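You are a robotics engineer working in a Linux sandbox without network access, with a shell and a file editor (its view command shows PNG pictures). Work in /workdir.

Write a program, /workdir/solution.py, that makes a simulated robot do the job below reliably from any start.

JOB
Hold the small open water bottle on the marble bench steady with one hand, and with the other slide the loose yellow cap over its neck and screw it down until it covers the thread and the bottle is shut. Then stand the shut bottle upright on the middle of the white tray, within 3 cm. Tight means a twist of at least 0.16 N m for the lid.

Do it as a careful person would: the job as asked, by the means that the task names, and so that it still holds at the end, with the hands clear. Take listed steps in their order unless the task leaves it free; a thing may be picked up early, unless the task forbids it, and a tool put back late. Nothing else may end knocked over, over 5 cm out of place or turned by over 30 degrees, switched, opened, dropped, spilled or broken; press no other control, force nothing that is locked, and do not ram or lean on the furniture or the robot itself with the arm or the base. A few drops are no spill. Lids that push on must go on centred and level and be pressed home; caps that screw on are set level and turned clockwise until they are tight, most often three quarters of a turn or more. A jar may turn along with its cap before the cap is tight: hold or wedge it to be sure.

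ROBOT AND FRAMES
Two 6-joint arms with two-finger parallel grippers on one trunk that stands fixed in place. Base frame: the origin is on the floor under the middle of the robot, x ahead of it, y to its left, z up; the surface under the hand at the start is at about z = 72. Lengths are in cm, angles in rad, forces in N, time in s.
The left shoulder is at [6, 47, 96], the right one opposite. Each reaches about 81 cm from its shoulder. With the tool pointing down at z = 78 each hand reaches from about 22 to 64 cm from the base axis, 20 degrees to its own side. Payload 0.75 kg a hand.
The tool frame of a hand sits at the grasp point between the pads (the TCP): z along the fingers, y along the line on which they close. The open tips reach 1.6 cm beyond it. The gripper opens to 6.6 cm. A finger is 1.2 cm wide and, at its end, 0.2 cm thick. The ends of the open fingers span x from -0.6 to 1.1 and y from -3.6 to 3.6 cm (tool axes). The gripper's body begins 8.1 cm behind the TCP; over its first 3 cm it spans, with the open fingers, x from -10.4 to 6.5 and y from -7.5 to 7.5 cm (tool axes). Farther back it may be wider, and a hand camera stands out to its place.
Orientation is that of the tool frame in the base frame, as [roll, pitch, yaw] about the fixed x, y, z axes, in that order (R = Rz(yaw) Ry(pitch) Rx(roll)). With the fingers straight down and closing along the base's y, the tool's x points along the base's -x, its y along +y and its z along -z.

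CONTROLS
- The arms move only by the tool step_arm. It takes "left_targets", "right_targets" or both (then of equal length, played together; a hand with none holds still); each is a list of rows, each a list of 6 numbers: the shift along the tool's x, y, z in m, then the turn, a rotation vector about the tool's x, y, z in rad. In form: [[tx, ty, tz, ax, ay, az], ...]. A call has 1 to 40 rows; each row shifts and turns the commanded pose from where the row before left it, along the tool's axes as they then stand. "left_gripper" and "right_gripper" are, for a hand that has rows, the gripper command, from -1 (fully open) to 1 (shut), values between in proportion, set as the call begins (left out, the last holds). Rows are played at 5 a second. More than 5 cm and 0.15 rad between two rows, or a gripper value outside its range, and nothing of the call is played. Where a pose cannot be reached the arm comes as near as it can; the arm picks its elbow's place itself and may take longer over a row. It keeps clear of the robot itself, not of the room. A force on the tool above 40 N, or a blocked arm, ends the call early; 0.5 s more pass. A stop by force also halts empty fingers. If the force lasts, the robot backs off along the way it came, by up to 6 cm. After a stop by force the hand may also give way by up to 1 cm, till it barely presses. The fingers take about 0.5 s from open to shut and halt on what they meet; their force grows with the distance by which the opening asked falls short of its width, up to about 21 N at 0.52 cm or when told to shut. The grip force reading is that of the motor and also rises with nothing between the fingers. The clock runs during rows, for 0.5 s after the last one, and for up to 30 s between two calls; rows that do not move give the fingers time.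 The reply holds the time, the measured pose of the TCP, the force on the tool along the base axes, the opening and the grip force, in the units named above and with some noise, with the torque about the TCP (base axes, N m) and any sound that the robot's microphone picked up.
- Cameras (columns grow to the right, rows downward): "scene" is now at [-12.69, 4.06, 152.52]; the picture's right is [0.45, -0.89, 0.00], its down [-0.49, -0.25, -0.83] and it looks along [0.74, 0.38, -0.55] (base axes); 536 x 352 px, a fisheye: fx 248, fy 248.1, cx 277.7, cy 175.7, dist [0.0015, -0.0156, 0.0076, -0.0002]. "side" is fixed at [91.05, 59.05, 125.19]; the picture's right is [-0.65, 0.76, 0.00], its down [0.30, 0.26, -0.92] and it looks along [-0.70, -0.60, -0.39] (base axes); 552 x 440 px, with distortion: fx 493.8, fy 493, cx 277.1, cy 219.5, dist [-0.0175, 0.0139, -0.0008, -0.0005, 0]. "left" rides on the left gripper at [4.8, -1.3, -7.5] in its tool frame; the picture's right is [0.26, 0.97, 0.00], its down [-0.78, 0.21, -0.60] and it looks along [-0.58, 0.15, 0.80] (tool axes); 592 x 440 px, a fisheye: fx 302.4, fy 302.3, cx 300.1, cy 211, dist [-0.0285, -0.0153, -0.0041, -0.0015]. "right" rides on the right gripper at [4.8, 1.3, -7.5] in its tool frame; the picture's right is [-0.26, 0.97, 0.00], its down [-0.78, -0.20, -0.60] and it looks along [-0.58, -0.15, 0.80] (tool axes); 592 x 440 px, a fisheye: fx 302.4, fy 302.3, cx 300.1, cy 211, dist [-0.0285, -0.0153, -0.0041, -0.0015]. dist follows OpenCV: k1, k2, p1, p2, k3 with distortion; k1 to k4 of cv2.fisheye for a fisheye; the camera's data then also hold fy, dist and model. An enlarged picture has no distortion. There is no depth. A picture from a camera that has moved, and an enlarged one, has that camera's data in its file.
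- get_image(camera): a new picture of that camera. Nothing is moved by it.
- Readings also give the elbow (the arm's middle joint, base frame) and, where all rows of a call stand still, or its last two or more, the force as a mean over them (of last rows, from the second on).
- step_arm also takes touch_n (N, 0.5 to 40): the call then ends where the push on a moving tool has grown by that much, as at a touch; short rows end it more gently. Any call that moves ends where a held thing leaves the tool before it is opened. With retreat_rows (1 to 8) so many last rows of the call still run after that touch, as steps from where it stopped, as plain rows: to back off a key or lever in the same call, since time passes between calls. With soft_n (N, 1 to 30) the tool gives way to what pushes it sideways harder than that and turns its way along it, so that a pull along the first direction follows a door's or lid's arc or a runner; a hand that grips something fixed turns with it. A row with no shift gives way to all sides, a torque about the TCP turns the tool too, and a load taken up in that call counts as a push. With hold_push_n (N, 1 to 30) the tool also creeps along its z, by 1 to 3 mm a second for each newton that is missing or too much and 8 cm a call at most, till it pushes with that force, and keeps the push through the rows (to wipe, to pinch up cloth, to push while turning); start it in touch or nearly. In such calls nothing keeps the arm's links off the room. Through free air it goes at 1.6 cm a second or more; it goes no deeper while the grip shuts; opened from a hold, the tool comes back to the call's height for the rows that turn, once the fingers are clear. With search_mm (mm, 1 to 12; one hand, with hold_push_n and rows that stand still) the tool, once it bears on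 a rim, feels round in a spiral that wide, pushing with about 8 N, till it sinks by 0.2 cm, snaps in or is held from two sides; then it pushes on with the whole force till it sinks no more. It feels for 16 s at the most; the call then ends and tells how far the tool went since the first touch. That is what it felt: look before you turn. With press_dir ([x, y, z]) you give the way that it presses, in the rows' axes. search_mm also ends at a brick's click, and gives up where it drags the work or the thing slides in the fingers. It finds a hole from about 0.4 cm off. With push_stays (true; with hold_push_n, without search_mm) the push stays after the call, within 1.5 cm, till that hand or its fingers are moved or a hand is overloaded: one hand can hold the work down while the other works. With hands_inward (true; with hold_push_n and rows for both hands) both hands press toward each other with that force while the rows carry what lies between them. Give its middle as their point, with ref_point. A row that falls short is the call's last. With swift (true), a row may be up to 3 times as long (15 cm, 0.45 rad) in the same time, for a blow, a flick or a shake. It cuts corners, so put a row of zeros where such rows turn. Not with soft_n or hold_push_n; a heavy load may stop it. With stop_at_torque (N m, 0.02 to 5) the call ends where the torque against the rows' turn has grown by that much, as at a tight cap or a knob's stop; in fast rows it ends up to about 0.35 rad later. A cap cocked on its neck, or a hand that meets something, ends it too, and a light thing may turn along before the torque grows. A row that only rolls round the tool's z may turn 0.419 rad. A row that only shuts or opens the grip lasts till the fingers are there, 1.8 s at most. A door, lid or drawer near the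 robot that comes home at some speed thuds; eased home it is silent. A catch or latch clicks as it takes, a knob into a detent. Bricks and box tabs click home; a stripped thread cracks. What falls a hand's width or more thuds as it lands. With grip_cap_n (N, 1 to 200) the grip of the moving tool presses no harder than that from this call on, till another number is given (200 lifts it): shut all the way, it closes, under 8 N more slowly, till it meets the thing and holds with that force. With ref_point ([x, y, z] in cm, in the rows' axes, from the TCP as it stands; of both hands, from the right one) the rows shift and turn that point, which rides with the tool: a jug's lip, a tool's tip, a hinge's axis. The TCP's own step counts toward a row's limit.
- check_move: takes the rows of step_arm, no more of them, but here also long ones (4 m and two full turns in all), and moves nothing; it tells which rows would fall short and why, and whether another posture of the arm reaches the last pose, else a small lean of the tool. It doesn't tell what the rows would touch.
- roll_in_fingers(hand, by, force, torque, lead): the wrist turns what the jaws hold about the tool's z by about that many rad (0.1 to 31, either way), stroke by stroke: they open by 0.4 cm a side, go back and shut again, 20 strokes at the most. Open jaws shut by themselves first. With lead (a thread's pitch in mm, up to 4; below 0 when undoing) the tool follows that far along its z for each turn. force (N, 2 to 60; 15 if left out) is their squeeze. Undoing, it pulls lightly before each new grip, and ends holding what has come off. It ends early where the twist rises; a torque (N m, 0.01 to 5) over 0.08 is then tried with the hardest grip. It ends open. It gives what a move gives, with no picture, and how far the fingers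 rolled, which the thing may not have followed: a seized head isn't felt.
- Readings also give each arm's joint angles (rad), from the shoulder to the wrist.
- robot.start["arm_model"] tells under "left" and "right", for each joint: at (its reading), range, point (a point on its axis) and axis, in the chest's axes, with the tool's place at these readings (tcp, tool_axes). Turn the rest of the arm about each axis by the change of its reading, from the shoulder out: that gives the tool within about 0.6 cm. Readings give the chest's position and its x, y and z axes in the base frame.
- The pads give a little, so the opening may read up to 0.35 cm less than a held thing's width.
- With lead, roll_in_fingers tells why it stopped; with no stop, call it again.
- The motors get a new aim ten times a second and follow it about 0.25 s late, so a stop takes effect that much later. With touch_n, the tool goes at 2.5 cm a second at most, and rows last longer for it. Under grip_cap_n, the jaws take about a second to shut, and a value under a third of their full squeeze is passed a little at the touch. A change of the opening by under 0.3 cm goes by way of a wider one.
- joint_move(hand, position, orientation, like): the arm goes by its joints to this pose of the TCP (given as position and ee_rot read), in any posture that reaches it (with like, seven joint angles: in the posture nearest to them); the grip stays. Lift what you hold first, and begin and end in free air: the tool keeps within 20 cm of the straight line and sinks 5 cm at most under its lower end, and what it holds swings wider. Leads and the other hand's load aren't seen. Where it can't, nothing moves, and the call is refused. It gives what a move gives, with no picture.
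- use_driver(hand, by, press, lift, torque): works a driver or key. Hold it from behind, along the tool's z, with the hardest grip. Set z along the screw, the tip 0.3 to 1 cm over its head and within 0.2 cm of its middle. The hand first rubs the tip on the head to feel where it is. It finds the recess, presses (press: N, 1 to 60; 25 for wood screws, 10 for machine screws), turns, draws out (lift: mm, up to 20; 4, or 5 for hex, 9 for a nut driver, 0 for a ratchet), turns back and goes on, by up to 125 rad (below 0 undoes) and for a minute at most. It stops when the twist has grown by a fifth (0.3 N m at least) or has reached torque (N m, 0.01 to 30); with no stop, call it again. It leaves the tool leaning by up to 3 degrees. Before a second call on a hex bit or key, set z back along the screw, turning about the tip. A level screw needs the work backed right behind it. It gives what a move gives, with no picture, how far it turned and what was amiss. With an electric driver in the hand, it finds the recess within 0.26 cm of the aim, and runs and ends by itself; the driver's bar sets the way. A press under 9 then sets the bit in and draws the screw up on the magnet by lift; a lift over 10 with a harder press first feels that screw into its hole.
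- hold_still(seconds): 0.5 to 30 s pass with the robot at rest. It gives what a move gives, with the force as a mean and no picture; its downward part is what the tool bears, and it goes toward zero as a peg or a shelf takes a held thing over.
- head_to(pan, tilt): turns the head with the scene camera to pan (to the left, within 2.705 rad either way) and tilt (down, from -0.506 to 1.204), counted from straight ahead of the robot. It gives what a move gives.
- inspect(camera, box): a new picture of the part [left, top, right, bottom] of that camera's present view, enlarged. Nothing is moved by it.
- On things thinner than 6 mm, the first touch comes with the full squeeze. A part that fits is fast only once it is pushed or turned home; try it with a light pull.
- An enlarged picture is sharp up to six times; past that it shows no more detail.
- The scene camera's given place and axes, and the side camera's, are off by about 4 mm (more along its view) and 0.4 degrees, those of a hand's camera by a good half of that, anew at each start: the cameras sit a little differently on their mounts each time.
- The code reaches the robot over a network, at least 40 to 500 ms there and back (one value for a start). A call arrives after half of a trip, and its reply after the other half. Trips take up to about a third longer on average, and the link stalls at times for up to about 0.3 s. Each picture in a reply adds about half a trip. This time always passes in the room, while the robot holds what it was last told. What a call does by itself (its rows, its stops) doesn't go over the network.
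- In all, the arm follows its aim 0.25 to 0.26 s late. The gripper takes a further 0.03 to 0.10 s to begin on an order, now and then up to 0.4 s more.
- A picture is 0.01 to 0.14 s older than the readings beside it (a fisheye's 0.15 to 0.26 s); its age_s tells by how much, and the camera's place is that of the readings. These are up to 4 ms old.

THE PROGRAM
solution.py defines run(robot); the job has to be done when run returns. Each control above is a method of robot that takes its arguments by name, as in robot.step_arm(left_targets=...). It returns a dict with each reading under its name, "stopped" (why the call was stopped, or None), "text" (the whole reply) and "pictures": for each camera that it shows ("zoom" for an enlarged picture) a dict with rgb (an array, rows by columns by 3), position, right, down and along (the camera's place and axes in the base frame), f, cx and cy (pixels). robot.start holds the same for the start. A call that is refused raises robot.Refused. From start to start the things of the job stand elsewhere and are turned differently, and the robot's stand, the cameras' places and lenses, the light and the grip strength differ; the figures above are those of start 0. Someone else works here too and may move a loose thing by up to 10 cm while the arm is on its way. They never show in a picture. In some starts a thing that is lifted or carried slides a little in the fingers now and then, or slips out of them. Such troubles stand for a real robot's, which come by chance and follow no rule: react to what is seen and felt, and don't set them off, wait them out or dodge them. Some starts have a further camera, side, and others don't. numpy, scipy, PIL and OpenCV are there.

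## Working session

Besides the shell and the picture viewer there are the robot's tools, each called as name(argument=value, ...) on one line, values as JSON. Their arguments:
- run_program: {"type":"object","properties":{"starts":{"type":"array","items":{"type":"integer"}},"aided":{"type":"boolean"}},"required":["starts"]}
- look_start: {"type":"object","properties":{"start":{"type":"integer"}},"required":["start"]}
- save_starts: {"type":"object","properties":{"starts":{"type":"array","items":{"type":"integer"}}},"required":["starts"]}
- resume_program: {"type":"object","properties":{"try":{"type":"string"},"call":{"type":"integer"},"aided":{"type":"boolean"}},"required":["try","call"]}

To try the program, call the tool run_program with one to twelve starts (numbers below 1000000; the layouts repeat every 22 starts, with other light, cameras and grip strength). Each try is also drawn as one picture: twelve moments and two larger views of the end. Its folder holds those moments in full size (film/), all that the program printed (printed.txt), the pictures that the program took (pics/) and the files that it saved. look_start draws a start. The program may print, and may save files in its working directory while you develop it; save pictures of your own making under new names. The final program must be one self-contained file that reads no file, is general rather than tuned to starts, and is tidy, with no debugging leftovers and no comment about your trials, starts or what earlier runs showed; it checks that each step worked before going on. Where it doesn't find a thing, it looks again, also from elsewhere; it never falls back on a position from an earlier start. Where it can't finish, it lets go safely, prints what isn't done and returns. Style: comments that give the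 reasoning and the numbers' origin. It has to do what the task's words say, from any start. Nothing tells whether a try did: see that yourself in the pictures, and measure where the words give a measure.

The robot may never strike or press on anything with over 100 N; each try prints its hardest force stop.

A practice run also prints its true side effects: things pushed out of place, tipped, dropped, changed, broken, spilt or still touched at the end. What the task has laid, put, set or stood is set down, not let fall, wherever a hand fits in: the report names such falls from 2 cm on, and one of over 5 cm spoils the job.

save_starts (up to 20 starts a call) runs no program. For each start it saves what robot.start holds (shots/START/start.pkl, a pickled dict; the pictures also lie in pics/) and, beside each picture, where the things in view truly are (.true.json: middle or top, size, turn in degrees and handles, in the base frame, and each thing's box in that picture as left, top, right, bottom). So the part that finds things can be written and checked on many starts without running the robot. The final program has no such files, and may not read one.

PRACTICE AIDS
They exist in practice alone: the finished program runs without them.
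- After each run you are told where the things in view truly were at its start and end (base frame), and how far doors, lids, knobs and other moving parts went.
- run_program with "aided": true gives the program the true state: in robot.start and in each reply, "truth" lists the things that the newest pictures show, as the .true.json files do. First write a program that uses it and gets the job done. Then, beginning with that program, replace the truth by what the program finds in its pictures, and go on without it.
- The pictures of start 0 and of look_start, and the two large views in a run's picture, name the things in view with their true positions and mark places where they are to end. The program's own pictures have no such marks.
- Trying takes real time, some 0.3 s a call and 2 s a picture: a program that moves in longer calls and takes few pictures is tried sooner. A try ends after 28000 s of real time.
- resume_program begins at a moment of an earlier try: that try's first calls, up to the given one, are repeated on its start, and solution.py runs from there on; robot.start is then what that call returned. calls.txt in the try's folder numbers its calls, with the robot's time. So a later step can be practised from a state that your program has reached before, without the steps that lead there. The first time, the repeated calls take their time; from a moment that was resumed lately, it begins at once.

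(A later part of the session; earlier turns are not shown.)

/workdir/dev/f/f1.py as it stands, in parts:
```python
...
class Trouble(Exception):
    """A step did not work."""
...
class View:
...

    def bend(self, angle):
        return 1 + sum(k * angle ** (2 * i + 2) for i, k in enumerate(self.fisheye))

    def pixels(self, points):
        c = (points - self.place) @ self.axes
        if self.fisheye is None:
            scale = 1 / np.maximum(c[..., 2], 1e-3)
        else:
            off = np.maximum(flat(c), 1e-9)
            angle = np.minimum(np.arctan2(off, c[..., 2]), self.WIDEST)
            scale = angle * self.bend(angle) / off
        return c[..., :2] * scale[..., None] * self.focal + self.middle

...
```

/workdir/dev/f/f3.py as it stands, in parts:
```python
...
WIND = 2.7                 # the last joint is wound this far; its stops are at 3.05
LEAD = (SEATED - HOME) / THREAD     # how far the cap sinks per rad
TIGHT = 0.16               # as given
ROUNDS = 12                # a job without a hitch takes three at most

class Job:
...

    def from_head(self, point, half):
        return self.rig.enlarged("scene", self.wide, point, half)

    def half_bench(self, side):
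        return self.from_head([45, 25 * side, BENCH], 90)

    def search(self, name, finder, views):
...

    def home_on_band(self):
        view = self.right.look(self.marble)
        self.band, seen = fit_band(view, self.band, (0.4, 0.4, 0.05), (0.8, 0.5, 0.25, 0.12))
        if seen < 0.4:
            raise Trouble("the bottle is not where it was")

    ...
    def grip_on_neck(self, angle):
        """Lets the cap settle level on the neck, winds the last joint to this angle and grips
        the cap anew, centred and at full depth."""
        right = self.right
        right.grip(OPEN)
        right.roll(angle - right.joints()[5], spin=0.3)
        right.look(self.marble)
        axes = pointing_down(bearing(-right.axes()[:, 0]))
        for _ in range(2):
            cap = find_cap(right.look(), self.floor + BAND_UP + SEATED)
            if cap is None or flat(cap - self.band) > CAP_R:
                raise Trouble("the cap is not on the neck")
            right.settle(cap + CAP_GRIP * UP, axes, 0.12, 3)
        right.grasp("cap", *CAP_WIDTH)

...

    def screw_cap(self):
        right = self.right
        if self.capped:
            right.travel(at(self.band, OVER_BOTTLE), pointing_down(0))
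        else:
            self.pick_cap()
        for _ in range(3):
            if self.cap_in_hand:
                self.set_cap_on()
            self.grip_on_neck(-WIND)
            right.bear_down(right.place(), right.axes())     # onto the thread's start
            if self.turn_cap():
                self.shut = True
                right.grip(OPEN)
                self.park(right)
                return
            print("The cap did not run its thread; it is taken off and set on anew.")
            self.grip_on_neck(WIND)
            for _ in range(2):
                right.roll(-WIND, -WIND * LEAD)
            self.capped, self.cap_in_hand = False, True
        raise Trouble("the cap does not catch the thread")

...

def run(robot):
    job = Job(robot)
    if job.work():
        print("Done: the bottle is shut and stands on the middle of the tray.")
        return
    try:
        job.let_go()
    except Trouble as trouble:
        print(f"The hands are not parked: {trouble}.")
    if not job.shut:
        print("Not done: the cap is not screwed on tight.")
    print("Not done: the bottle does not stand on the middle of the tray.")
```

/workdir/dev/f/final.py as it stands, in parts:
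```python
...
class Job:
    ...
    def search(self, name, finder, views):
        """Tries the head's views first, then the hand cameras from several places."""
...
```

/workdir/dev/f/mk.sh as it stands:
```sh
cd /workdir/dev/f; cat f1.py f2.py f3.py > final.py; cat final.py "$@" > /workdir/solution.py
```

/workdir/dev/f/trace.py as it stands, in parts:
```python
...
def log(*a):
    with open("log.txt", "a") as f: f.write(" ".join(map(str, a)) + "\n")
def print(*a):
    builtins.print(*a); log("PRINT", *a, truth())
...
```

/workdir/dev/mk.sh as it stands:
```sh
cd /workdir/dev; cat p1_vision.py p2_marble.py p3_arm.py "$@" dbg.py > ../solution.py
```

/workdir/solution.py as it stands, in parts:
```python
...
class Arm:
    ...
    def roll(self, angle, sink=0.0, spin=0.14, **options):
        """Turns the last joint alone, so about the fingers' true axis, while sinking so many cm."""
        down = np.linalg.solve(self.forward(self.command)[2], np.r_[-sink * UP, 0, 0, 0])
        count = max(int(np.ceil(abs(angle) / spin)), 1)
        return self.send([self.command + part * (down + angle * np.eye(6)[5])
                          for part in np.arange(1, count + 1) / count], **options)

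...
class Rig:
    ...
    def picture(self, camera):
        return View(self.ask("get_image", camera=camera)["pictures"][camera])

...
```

```bash
cd /workdir/dev/f && python3 - <<'E'
def sub(fn,pairs):
    s=open(fn).read()
    for a,b in pairs:
        assert s.count(a)==1,(fn,a); s=s.replace(a,b)
    open(fn,'w').write(s)
sub('f3.py',[
('''            for _ in range(2):
                right.roll(-WIND, -WIND * LEAD)
''','''            for _ in range(2):      # 5.4 rad back, more than the thread is long
                if not right.roll(-WIND, -WIND * LEAD):
                    raise Trouble("the cap does not come off")
'''),
('''    def screw_cap(self):
        right = self.right
''','''    def screw_cap(self):
        """Puts the cap on and turns it tight. Only a stroke along the whole thread proves that
        it went on straight, so a cap that binds early or never is taken off again."""
        right = self.right
'''),
('# a job without a hitch takes three at most','# of looking and acting; a job without a hitch takes two to four'),
('''def run(robot):
''','''def run(robot):
    """Does the job; where it cannot, lets go and says what is left."""
'''),
('''    def home_on_band(self):
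''','''    def home_on_band(self):
        """Renews the band's place from the right camera; under 40 % of its edge is no sighting."""
'''),
('''    def from_head(self, point, half):
''','''    def from_head(self, point, half):
        """A new, enlarged head picture of so many pixels each way round a point."""
'''),
('''    def half_bench(self, side):
''','''    def half_bench(self, side):
        """The bench before the left (1) or the right (-1) arm."""
'''),
])
sub('f1.py',[
('''    def pixels(self, points):
''','''    def pixels(self, points):
        """Where points of the base frame lie in the picture."""
'''),
('''    def bend(self, angle):
''','''    def bend(self, angle):
        """The factor of OpenCV's fisheye model."""
'''),
])
E
sh mk.sh; cd /workdir; python3 -c "import solution"; rm -rf __pycache__; awk 'length>112' solution.py; sed -n '/^# -.* the job/,/# ---- where there is room/p' solution.py
```

```text
# ---------------------------------------------------------------- the job

# Beside the shoulders: above the bottle, and out of the head camera's view of the bench.
PARK = {"left": np.array([22.0, 42.0, 110.0]), "right": np.array([28.0, -42.0, 110.0])}
# From these places the hand cameras cover the part of the bench that the arms reach.
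LOOKOUTS = [("right", 30, -25), ("left", 30, 20), ("right", 28, -5), ("right", 44, -25), ("left", 44, 25)]
HAND = 20.0                # wrist to TCP, from the arm's model
NECK_GRIP = 0.9            # TCP over the band; the slanted tips then end where the cone begins
BODY_GRIP = 12.0           # TCP over the foot: high, to be stiff, but 2 cm under the cone
CAP_GRIP = 1.25            # TCP over the cap's middle; the tips then end 0.3 over its lower rim
OVER_BOTTLE = BENCH + LIP_UP + 2.3 + CAP_H / 2 + CAP_GRIP    # a held cap clears the lip by 2.3
# Readings of a grip lie up to 0.35 under the true width, and over it if the grip is askew.
CAP_WIDTH, NECK_WIDTH, BODY_WIDTH = (2.7, 3.4), (2.0, 3.5), (5.3, 6.3)
WIND = 2.7                 # the last joint is wound this far; its stops are at 3.05
LEAD = (SEATED - HOME) / THREAD     # how far the cap sinks per rad
TIGHT = 0.16               # as given
ROUNDS = 12                # of looking and acting; a job without a hitch takes two to four


class Job:
    """What is known of the things, and the steps that are done to them."""

    def __init__(self, robot):
        self.rig = Rig(robot)
        self.left, self.right = self.rig.left, self.rig.right
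        self.wide = self.marble = None     # the head camera's whole picture, and the bench's map
        self.tray = None                   # middle and heading
        self.band = None                   # its middle stands for the bottle's place
        self.floor = BENCH                 # what the bottle stands on
        self.cap = None                    # where it lies, or last lay, on the bench
        self.cap_in_hand = self.capped = self.shut = False

    # ---- looking

    def survey(self):
        """Clears the hands away and finds everything anew."""
        self.let_go()
        self.rig.act("head_to", pan=0, tilt=0.85)     # at the middle of the arms' range
        self.wide = self.rig.picture("scene")
        left_half, right_half = self.half_bench(1), self.half_bench(-1)
        self.marble = Marble([left_half, right_half])
        self.tray = self.search("tray", find_tray, [left_half, self.wide])
        guesses = bottle_guesses(self.wide)
        if self.band is not None:     # where it was just put: its label is lost against the tray
            guesses.insert(0, at(self.band, BENCH))
        views = (self.from_head(guess + 13 * UP, 40) for guess in guesses)     # label to lip
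        self.band, on_neck = self.search("bottle", self.find_bottle, views)
        self.floor, self.capped = self.floor_at(self.band), on_neck or self.shut
        if not self.capped:
            self.cap = self.search("cap", find_cap, [right_half, left_half])

    def from_head(self, point, half):
        """A new, enlarged head picture of so many pixels each way round a point."""
        return self.rig.enlarged("scene", self.wide, point, half)

    def half_bench(self, side):
        """The bench before the left (1) or the right (-1) arm."""
        return self.from_head([45, 25 * side, BENCH], 90)

    def search(self, name, finder, views):
        """Tries the head's views first, then the hand cameras from several places."""
        for view in views:
            found = finder(view)
            if found is not None:
                return found
        for side, x, y in LOOKOUTS:
            arm = getattr(self.rig, side)
            arm.travel(np.array([x, y, BENCH + LIP_UP + 12]), pointing_down(0))
            found = finder(arm.look(self.marble))
            self.park(arm)
            if found is not None:
                return found
        raise Trouble(f"the {name} is not to be seen")

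    def find_bottle(self, view):
        """The band's middle and whether the cap is on the neck, or None."""
        band = find_band(view, BENCH)
        if band is not None and self.floor_at(band) > BENCH:
            band = find_band(view, TRAY_FLOOR)
        if band is None:
            return None
        cap = find_cap(view, band[2] + HOME)
        on_neck = cap is not None and flat(cap - band) < CAP_R
        return (at(cap, band[2]) if on_neck else band), on_neck

    def check_bottle(self):
        """Where the head camera sees the band now. Someone may have moved the bottle, so this
        comes before each approach; 1.2 cm off still leaves the neck between open fingers."""
        view = self.from_head(self.band - 7 * UP, 40)
        seen = find_cap(view, self.band[2] + HOME) if self.capped else find_band(view, self.floor, self.band)
        if seen is None or flat(seen - self.band) > 1.2:
            raise Trouble("the bottle is not where it was")
        return at(seen, self.floor + BAND_UP)

    # ---- where there is room
```

run_program(starts=[51000,51001,51002,51003,51004,51005,51006,51007,51008,51009,51010,51011])

```text
start 51000: the program ran to its end; ended at 241 s after 139 calls; force stops 0; side effects: none; picture: runs/039_start51000/film.png
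truly, at the start (base frame, cm): still water bottle middle [39.9, -3.2, 82.6], turned 169.0 degrees; white tray middle [43.1, 24.1, 72.9], turned -140.0 degrees; lid middle [39.0, -20.0, 72.6], turned -90.0 degrees; flask lid middle [72.5, -0.9, 101.2], turned -87.0 degrees
truly, at the end (base frame, cm): still water bottle middle [42.0, 23.2, 83.0], turned -168.0 degrees; white tray middle [43.1, 24.1, 72.9], turned -140.0 degrees; lid middle [42.0, 23.2, 93.4], turned 26.0 degrees
Done: the bottle is shut and stands on the middle of the tray.

start 51001: the program ran to its end; ended at 171 s after 113 calls; force stops 0; side effects: none; picture: runs/039_start51001/film.png
truly, at the start (base frame, cm): still water bottle middle [31.8, -5.5, 82.6], turned -34.0 degrees; white tray middle [40.3, 22.3, 72.9], turned 30.0 degrees; lid middle [39.0, -20.0, 72.6], turned -90.0 degrees; flask lid middle [72.5, -0.9, 101.2], turned -87.0 degrees; steel flask middle [72.6, -2.4, 86.6], turned -87.0 degrees
truly, at the end (base frame, cm): still water bottle middle [40.2, 22.1, 83.0], turned -8.0 degrees; white tray middle [40.3, 22.3, 72.9], turned 30.0 degrees; lid middle [40.2, 22.1, 93.4], turned 30.0 degrees
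Done: the bottle is shut and stands on the middle of the tray.

start 51002: the program ran to its end; ended at 247 s after 161 calls; force stops 0; side effects: none; picture: runs/039_start51002/film.png
truly, at the start (base frame, cm): still water bottle middle [41.7, -12.6, 82.6], turned 176.0 degrees; white tray middle [35.8, 11.0, 72.9], turned -120.0 degrees; lid middle [39.0, -25.0, 72.6], turned -90.0 degrees
truly, at the end (base frame, cm): still water bottle middle [35.9, 10.7, 83.0], turned -176.0 degrees; white tray middle [35.8, 11.0, 72.9], turned -120.0 degrees; lid middle [35.9, 10.7, 93.4], turned 1.0 degrees
Letting go and looking again: the right hand was stopped on its way.
Done: the bottle is shut and stands on the middle of the tray.

start 51003: the program ran to its end; ended at 183 s after 110 calls; force stops 0; side effects: none; picture: runs/039_start51003/film.png
truly, at the start (base frame, cm): still water bottle middle [41.1, -9.4, 82.6], turned -122.0 degrees; white tray middle [44.9, 16.5, 72.9], turned -127.0 degrees; lid middle [39.0, -25.0, 72.6], turned -90.0 degrees
truly, at the end (base frame, cm): still water bottle middle [45.2, 16.4, 83.0], turned -102.0 degrees; white tray middle [44.9, 16.5, 72.9], turned -127.0 degrees; lid middle [45.2, 16.4, 93.4], turned 5.0 degrees
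Done: the bottle is shut and stands on the middle of the tray.

start 51004: the program ran to its end; ended at 223 s after 161 calls; force stops 0; side effects: none; picture: runs/039_start51004/film.png
truly, at the start (base frame, cm): still water bottle middle [34.8, -19.0, 82.6], turned 133.0 degrees; white tray middle [40.3, 19.2, 72.9], turned -147.0 degrees; lid middle [44.0, -20.0, 72.6], turned -90.0 degrees
truly, at the end (base frame, cm): still water bottle middle [40.8, 18.8, 83.0], turned 178.0 degrees; white tray middle [40.3, 19.2, 72.9], turned -147.0 degrees; lid middle [40.8, 18.8, 93.4], turned 22.0 degrees
truly, parts that move: top chest drawer slides from 0 (shut) to 343 (open) mm: 0 at the start, 0 to 0 on the way, 0 at the end; left low cupboard door turns from 0 (shut) to 108 (open) degrees: 0 at the start, 0 to 0 on the way, 0 at the end
Done: the bottle is shut and stands on the middle of the tray.

start 51005: the program ran to its end; ended at 162 s after 114 calls; force stops 0; side effects: none; picture: runs/039_start51005/film.png
truly, at the start (base frame, cm): still water bottle middle [41.4, -7.4, 82.6], turned 119.0 degrees; white tray middle [39.8, 16.4, 72.9], turned 98.0 degrees; lid middle [39.0, -25.0, 72.6], turned -90.0 degrees; flask lid middle [72.5, -5.9, 101.2], turned -87.0 degrees
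truly, at the end (base frame, cm): still water bottle middle [40.2, 16.2, 83.0], turned 127.0 degrees; white tray middle [39.8, 16.4, 72.9], turned 98.0 degrees; lid middle [40.2, 16.2, 93.4], turned 8.0 degrees
Done: the bottle is shut and stands on the middle of the tray.

start 51006: the program ran to its end; ended at 239 s after 146 calls; force stops 0; side effects: none; picture: runs/039_start51006/film.png
truly, at the start (base frame, cm): still water bottle middle [47.7, -4.2, 82.6], turned 54.0 degrees; white tray middle [40.5, 34.1, 72.9], turned 20.0 degrees; lid middle [39.0, -20.0, 72.6], turned -90.0 degrees; flask lid middle [72.5, -0.9, 101.2], turned -87.0 degrees; steel flask middle [72.6, -2.5, 86.6], turned -87.0 degrees
truly, at the end (base frame, cm): still water bottle middle [41.9, 35.8, 83.0], turned 80.0 degrees; white tray middle [40.5, 34.1, 72.9], turned 20.0 degrees; lid middle [41.9, 35.8, 93.4], turned 13.0 degrees
Done: the bottle is shut and stands on the middle of the tray.

start 51007: the program ran to its end; ended at 234 s after 140 calls; force stops 0; side effects: none; picture: runs/039_start51007/film.png
truly, at the start (base frame, cm): still water bottle middle [41.7, -10.2, 82.6], turned 142.0 degrees; white tray middle [47.3, 15.4, 72.9], turned 1.0 degrees; lid middle [44.0, -20.0, 72.6], turned -90.0 degrees
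truly, at the end (base frame, cm): still water bottle middle [47.6, 15.8, 83.0], turned 169.0 degrees; white tray middle [47.3, 15.4, 72.9], turned 1.0 degrees; lid middle [47.6, 15.8, 93.4], turned 23.0 degrees
truly, parts that move: top chest drawer slides from 0 (shut) to 343 (open) mm: 0 at the start, 0 to 0 on the way, 0 at the end; left low cupboard door turns from 0 (shut) to 108 (open) degrees: 0 at the start, 0 to 0 on the way, 0 at the end
Done: the bottle is shut and stands on the middle of the tray.

start 51008: the program ran to its end; ended at 227 s after 140 calls; force stops 0; side effects: none; picture: runs/039_start51008/film.png
truly, at the start (base frame, cm): still water bottle middle [39.3, -10.0, 82.6], turned 106.0 degrees; white tray middle [43.1, 12.7, 72.9], turned 111.0 degrees; lid middle [39.0, -20.0, 72.6], turned -90.0 degrees; flask lid middle [72.5, -0.9, 101.2], turned -87.0 degrees
truly, at the end (base frame, cm): still water bottle middle [43.5, 10.9, 83.0], turned 156.0 degrees; white tray middle [43.1, 12.7, 72.9], turned 111.0 degrees; lid middle [43.5, 10.9, 93.4], turned 30.0 degrees
Done: the bottle is shut and stands on the middle of the tray.

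start 51009: the program ran to its end; ended at 215 s after 154 calls; force stops 0; side effects: none; picture: runs/039_start51009/film.png
truly, at the start (base frame, cm): still water bottle middle [56.5, -10.8, 82.6], turned -90.0 degrees; white tray middle [33.2, 16.0, 72.9], turned -79.0 degrees; lid middle [39.0, -25.0, 72.6], turned -90.0 degrees
truly, at the end (base frame, cm): still water bottle middle [33.5, 16.1, 83.0], turned -78.0 degrees; white tray middle [33.2, 16.0, 72.9], turned -79.0 degrees; lid middle [33.5, 16.1, 93.4], turned -12.0 degrees
Done: the bottle is shut and stands on the middle of the tray.

start 51010: the program ran to its end; ended at 305 s after 214 calls; force stops 0; side effects: none; picture: runs/039_start51010/film.png
truly, at the start (base frame, cm): still water bottle middle [51.1, -7.0, 82.6], turned 1.0 degrees; white tray middle [34.6, 16.5, 72.9], turned -46.0 degrees; lid middle [39.0, -15.0, 72.6], turned -90.0 degrees; flask lid middle [72.5, 4.1, 101.2], turned -87.0 degrees; steel flask middle [72.6, 2.6, 86.6], turned -87.0 degrees
truly, at the end (base frame, cm): still water bottle middle [35.9, 17.3, 83.0], turned -3.0 degrees; white tray middle [34.6, 16.5, 72.9], turned -46.0 degrees; lid middle [35.9, 17.3, 93.4], turned -2.0 degrees
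The cap did not run its thread; it is taken off and set on anew.
Done: the bottle is shut and stands on the middle of the tray.

start 51011: the program ran to its end; ended at 231 s after 173 calls; force stops 0; side effects: none; picture: runs/039_start51011/film.png
truly, at the start (base frame, cm): still water bottle middle [40.4, -8.8, 82.6], turned -38.0 degrees; white tray middle [42.2, 18.0, 72.9], turned -24.0 degrees; lid middle [39.0, -20.0, 72.6], turned -90.0 degrees; flask lid middle [72.5, -0.9, 101.2], turned -87.0 degrees; steel flask middle [72.6, -2.4, 86.6], turned -87.0 degrees
truly, at the end (base frame, cm): still water bottle middle [42.2, 16.7, 83.0], turned -7.0 degrees; white tray middle [42.2, 18.0, 72.9], turned -24.0 degrees; lid middle [42.2, 16.7, 93.4], turned 32.0 degrees
Done: the bottle is shut and stands on the middle of the tray.
```

```bash
cd /workdir; cp solution.py dev/f/final_039.py; sh dev/f/mk.sh trace.py
```

```text
(no output)
```

run_program(starts=[51002,51010,51006], aided=true)

```text
start 51002: the program ran to its end; ended at 216 s after 142 calls; force stops 0; side effects: none; picture: runs/040_start51002/film.png
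truly, at the start (base frame, cm): still water bottle middle [41.7, -12.6, 82.6], turned 176.0 degrees; white tray middle [35.8, 11.0, 72.9], turned -120.0 degrees; lid middle [39.0, -25.0, 72.6], turned -90.0 degrees
truly, at the end (base frame, cm): still water bottle middle [36.2, 10.7, 83.0], turned -179.0 degrees; white tray middle [35.8, 11.0, 72.9], turned -120.0 degrees; lid middle [36.2, 10.7, 93.4], turned -14.0 degrees
Done: the bottle is shut and stands on the middle of the tray.

start 51010: the program ran to its end; ended at 250 s after 180 calls; force stops 0; side effects: none; picture: runs/040_start51010/film.png
truly, at the start (base frame, cm): still water bottle middle [51.1, -7.0, 82.6], turned 1.0 degrees; white tray middle [34.6, 16.5, 72.9], turned -46.0 degrees; lid middle [39.0, -15.0, 72.6], turned -90.0 degrees; flask lid middle [72.5, 4.1, 101.2], turned -87.0 degrees; steel flask middle [72.6, 2.6, 86.6], turned -87.0 degrees
truly, at the end (base frame, cm): still water bottle middle [35.0, 16.5, 83.0], turned -3.0 degrees; white tray middle [34.6, 16.5, 72.9], turned -46.0 degrees; lid middle [35.0, 16.5, 93.4], turned -19.0 degrees
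Done: the bottle is shut and stands on the middle of the tray.

start 51006: the program ran to its end; ended at 239 s after 148 calls; force stops 0; side effects: none; picture: runs/040_start51006/film.png
truly, at the start (base frame, cm): still water bottle middle [47.7, -4.2, 82.6], turned 54.0 degrees; white tray middle [40.5, 34.1, 72.9], turned 20.0 degrees; lid middle [39.0, -20.0, 72.6], turned -90.0 degrees; flask lid middle [72.5, -0.9, 101.2], turned -87.0 degrees; steel flask middle [72.6, -2.5, 86.6], turned -87.0 degrees
truly, at the end (base frame, cm): still water bottle middle [41.9, 35.5, 83.0], turned 78.0 degrees; white tray middle [40.5, 34.1, 72.9], turned 20.0 degrees; lid middle [41.9, 35.5, 93.4], turned 13.0 degrees
Done: the bottle is shut and stands on the middle of the tray.
```

```bash
cd /workdir; for r in 039_start51002 039_start51010; do echo $r; awk '{printf "%s:%s:%s ", $1,$2,substr($4,1,2)}' runs/$r/calls.txt | sed 's/:st / /g' | cut -c1-2600; echo; done; grep -E "survey band|cap_sunk [0-9]" runs/040_start51006/log.txt | cut -c1-230 | tail -4
python3 - <<'E'
import glob,re,numpy as np
T={0:(41.6,23.5),1:(47.2,25.3),2:(37.4,21.8),3:(37.4,16.8),4:(43.1,24.1),5:(40.3,22.3),6:(35.8,11.0),7:(44.9,16.5),8:(40.3,19.2),9:(39.8,16.4),10:(40.5,34.1),11:(47.3,15.4),12:(43.1,12.7),13:(33.2,16.0),14:(34.6,16.5),15:(42.2,18.0),16:(41.9,13.0),17:(46.7,12.7),18:(34.1,8.4),19:(35.5,23.2),20:(40.7,28.4),21:(34.1,17.5)}
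out=[]
for f in sorted(glob.glob('runs/0[234]*/log.txt')):
    if int(f[5:8])<26: continue
    s=int(re.search(r'start(\d+)',f).group(1))
    for l in open(f):
        m=re.search(r'survey (?:ring|band) \[\s*(\S+)\s+(\S+)\s+92.25\].*tray \(array\(\[\s*(\S+)\s*,\s*(\S+)\s*,.*?(?:still |S)\[(\S+), (\S+),',l)
        if m:
            v=np.array([float(x) for x in m.groups()]); e=(v[4:6]-T[s%22])-(v[0:2]-v[2:4]); out.append((round(float(np.linalg.norm(e)),2),s%22,e.round(1).tolist(),f[5:-8]))
out.sort(reverse=True); print(len(out),np.mean([o[2] for o in out],0)); [print(o) for o in out[:10]]
E
```

```text
039_start51002
1:3.4 2:7.8 3:9.2:he 4:9.4:ge 5:9.8:in 6:10.2:in 7:11.0:in 8:14.7 9:15.0:ge 10:15.9:in 11:18.0 12:18.2:ge 13:20.9 14:21.1:ge 15:23.2 16:24.5 17:26.5 18:26.7:ge 19:28.7 20:29.0:ge 21:31.0 22:31.2:ge 23:34.2 24:36.4 25:38.2 26:42.1 27:43.4:he 28:43.6:ge 29:43.9:in 30:44.3:in 31:45.0:in 32:48.8 33:49.0:ge 34:50.2:in 35:52.6 36:52.8:ge 37:55.4 38:55.7:ge 39:58.4 40:58.6:ge 41:60.9 42:61.1:ge 43:63.2 44:63.4:ge 45:65.9 46:66.1:ge 47:68.6 48:68.8:ge 49:71.3 50:73.0 51:74.8 52:76.5 53:78.3 54:80.0 55:82.0 56:84.3 57:88.1 58:89.3:he 59:89.6:ge 60:89.9:in 61:90.3:in 62:91.1:in 63:94.9:jo 64:95.1:in 65:97.6 66:97.8:ge 67:98.7:in 68:101.0 69:101.2:ge 70:101.9:in 71:103.8 72:104.1:ge 73:104.8:in 74:106.5 75:106.7:ge 76:108.6 77:110.0 78:110.2:ge 79:112.2 80:113.5 81:116.1 82:118.0 83:118.2:in 84:121.5 85:123.9 86:124.1:ge 87:126.8 88:127.1:ge 89:129.2 90:129.5:ge 91:131.4 92:132.7 93:134.1 94:135.4 95:137.3 96:140.1 97:142.5 98:142.7:ge 99:143.7:in 100:145.7 101:145.9:ge 102:146.3:in 103:148.7 104:150.2 105:151.8 106:153.4 107:155.3 108:158.8 109:159.0:ge 110:159.7:ge 111:161.4 112:162.8 113:164.2 114:164.5:ge 115:165.9 116:167.3 117:168.7 118:170.8 119:172.4 120:175.3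 121:178.2 122:181.2 123:182.7 124:184.2 125:185.8 126:187.3 127:188.7 128:190.0 129:191.4 130:193.3 131:195.3 132:199.2 133:201.2 134:203.7 135:204.0:ge 136:206.0 137:208.1 138:210.1 139:211.6 140:214.5 141:217.5 142:217.8:in 143:218.3:in 144:221.0 145:221.2:in 146:221.8:in 147:224.5 148:226.2 149:228.0 150:229.7 151:231.5 152:233.2 153:235.0 154:237.4 155:239.7 156:243.5:jo 157:244.8:he 158:245.0:ge 159:245.4:in 160:245.7:in 161:246.5:in 

039_start51010
1:3.1 2:6.9 3:8.1:he 4:8.2:ge 5:8.3:in 6:8.5:in 7:9.1:in 8:12.8 9:15.0 10:15.1:ge 11:17.7 12:17.8:ge 13:19.7 14:19.8:ge 15:21.4 16:22.7 17:23.9 18:25.7 19:27.1 20:30.5 21:31.7 22:33.1 23:34.5 24:35.9 25:37.4 26:38.8 27:41.4 28:45.8 29:49.0 30:50.1:he 31:50.2:ge 32:50.4:in 33:50.5:in 34:51.0:in 35:55.1 36:55.2:ge 37:55.9:in 38:57.9 39:58.0:ge 40:60.3 41:60.4:ge 42:62.2 43:63.4 44:64.6 45:66.6 46:66.7:ge 47:68.7 48:68.8:ge 49:70.8 50:70.9:ge 51:73.1 52:73.2:ge 53:75.4 54:75.5:ge 55:77.8 56:77.9:ge 57:79.9 58:80.0:ge 59:82.2 60:83.8 61:85.4 62:87.0 63:88.6 64:90.2 65:92.8 66:95.0 67:98.9 68:100.0:he 69:100.1:ge 70:100.2:in 71:100.4:in 72:100.9:in 73:104.4:jo 74:104.5:in 75:106.8 76:106.9:ge 77:107.6:in 78:109.7 79:109.8:ge 80:110.3:in 81:112.0 82:112.1:ge 83:112.5:in 84:114.0 85:114.1:ge 86:115.9 87:117.1 88:118.4 89:118.5:ge 90:120.3 91:121.5 92:123.9 93:125.7 94:125.8:in 95:128.3 96:130.5 97:130.6:ge 98:133.1 99:133.2:ge 100:135.1 101:135.4:ge 102:137.1 103:138.3 104:140.3 105:143.0 106:146.0 107:146.1:ge 108:146.8:in 109:148.6 110:148.7:ge 111:148.8:in 112:151.0 113:152.4 114:154.7 115:157.8 116:157.9:ge 117:158.5:ge 118:159.8 119:159.8:ge 120:161.8 121:163.2 122:164.6 123:168.2 124:171.0 125:173.8 126:175.2 127:176.6 128:178.0 129:179.4 130:180.8 131:182.2 132:183.6 133:185.1 134:186.5 135:189.1 136:190.3 137:190.4:ge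 138:190.9:ge 139:192.4 140:193.6 141:193.7:ge 142:195.6 143:200.4 144:205.2 145:206.4 146:207.6 147:207.7:ge 148:208.2:in 149:209.8 150:209.9:ge 151:210.0:in 152:211.6 153:211.6:ge 154:211.8:in 155:214.0 156:215.6 157:217.0 158:218.4 159:221.1 160:222.1 161:222.2:ge 162:222.6:ge 163:223.9 164:225.1 165:226.3 166:226.4:ge 167:227.7 168:228.9 169:230.1 170:232.1 171:233.5 172:236.3 173:239.2 174:242.0 175:243.4 176:244.8 177:246.2 178:247.6 179:248.8 180:250.0 181:252.7 182:254.5 183:258.7 184:260.5 185:263.0 186:263.1:ge 187:265.0 188:267.0 189:268.8 190:270.2 191:273.0 192:275.9 193:278.6 194:278.8:in 195:279.2:in 196:281.1 197:281.2:in 198:281.6:in 199:284.1 200:285.6 201:287.2 202:288.9 203:290.5 204:292.1 205:293.7 206:295.3 207:297.1 208:299.3 209:303.2:jo 210:304.3:he 211:304.4:ge 212:304.5:in 213:304.7:in 214:305.1:in 

< cap_sunk 0.0
< cap_sunk 0.0
< cap_sunk 0.0
< survey band [41.16 34.45 92.25] cap [ 38.18 -20.19  72.65] tray (array([40. , 33.5, 73.9]), np.float64(0.3665191429188092)) capped True unfit 35.21972213648792 S[41.9, 35.5, 83.0] 78.0 t0; L[41.9, 35.5, 93.4] 13.0 t0;
88 [0.10568182 0.05      ]
(1.15, 9, [-1.1, -0.2], '026_start9')
(0.84, 8, [-0.8, -0.3], '026_start8')
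(0.82, 8, [-0.8, -0.3], '026_start8')
(0.75, 10, [-0.5, -0.5], '026_start10')
(0.74, 8, [0.7, 0.1], '029_start30')
(0.67, 13, [0.6, -0.2], '029_start35')
(0.67, 3, [-0.6, -0.2], '026_start3')
(0.65, 1, [-0.5, -0.4], '026_start1')
(0.61, 18, [0.6, 0.2], '031_start40')
(0.61, 6, [-0.4, -0.5], '026_start6')
```

```bash
cd /workdir && sh dev/f/mk.sh && cmp solution.py dev/f/final_039.py && echo same; wc solution.py; ls
```

```text
same
 1197  7518 58489 solution.py
dev
mont.py
pics
runs
shots
show.sh
solution.py
start0
tools_list.py
```

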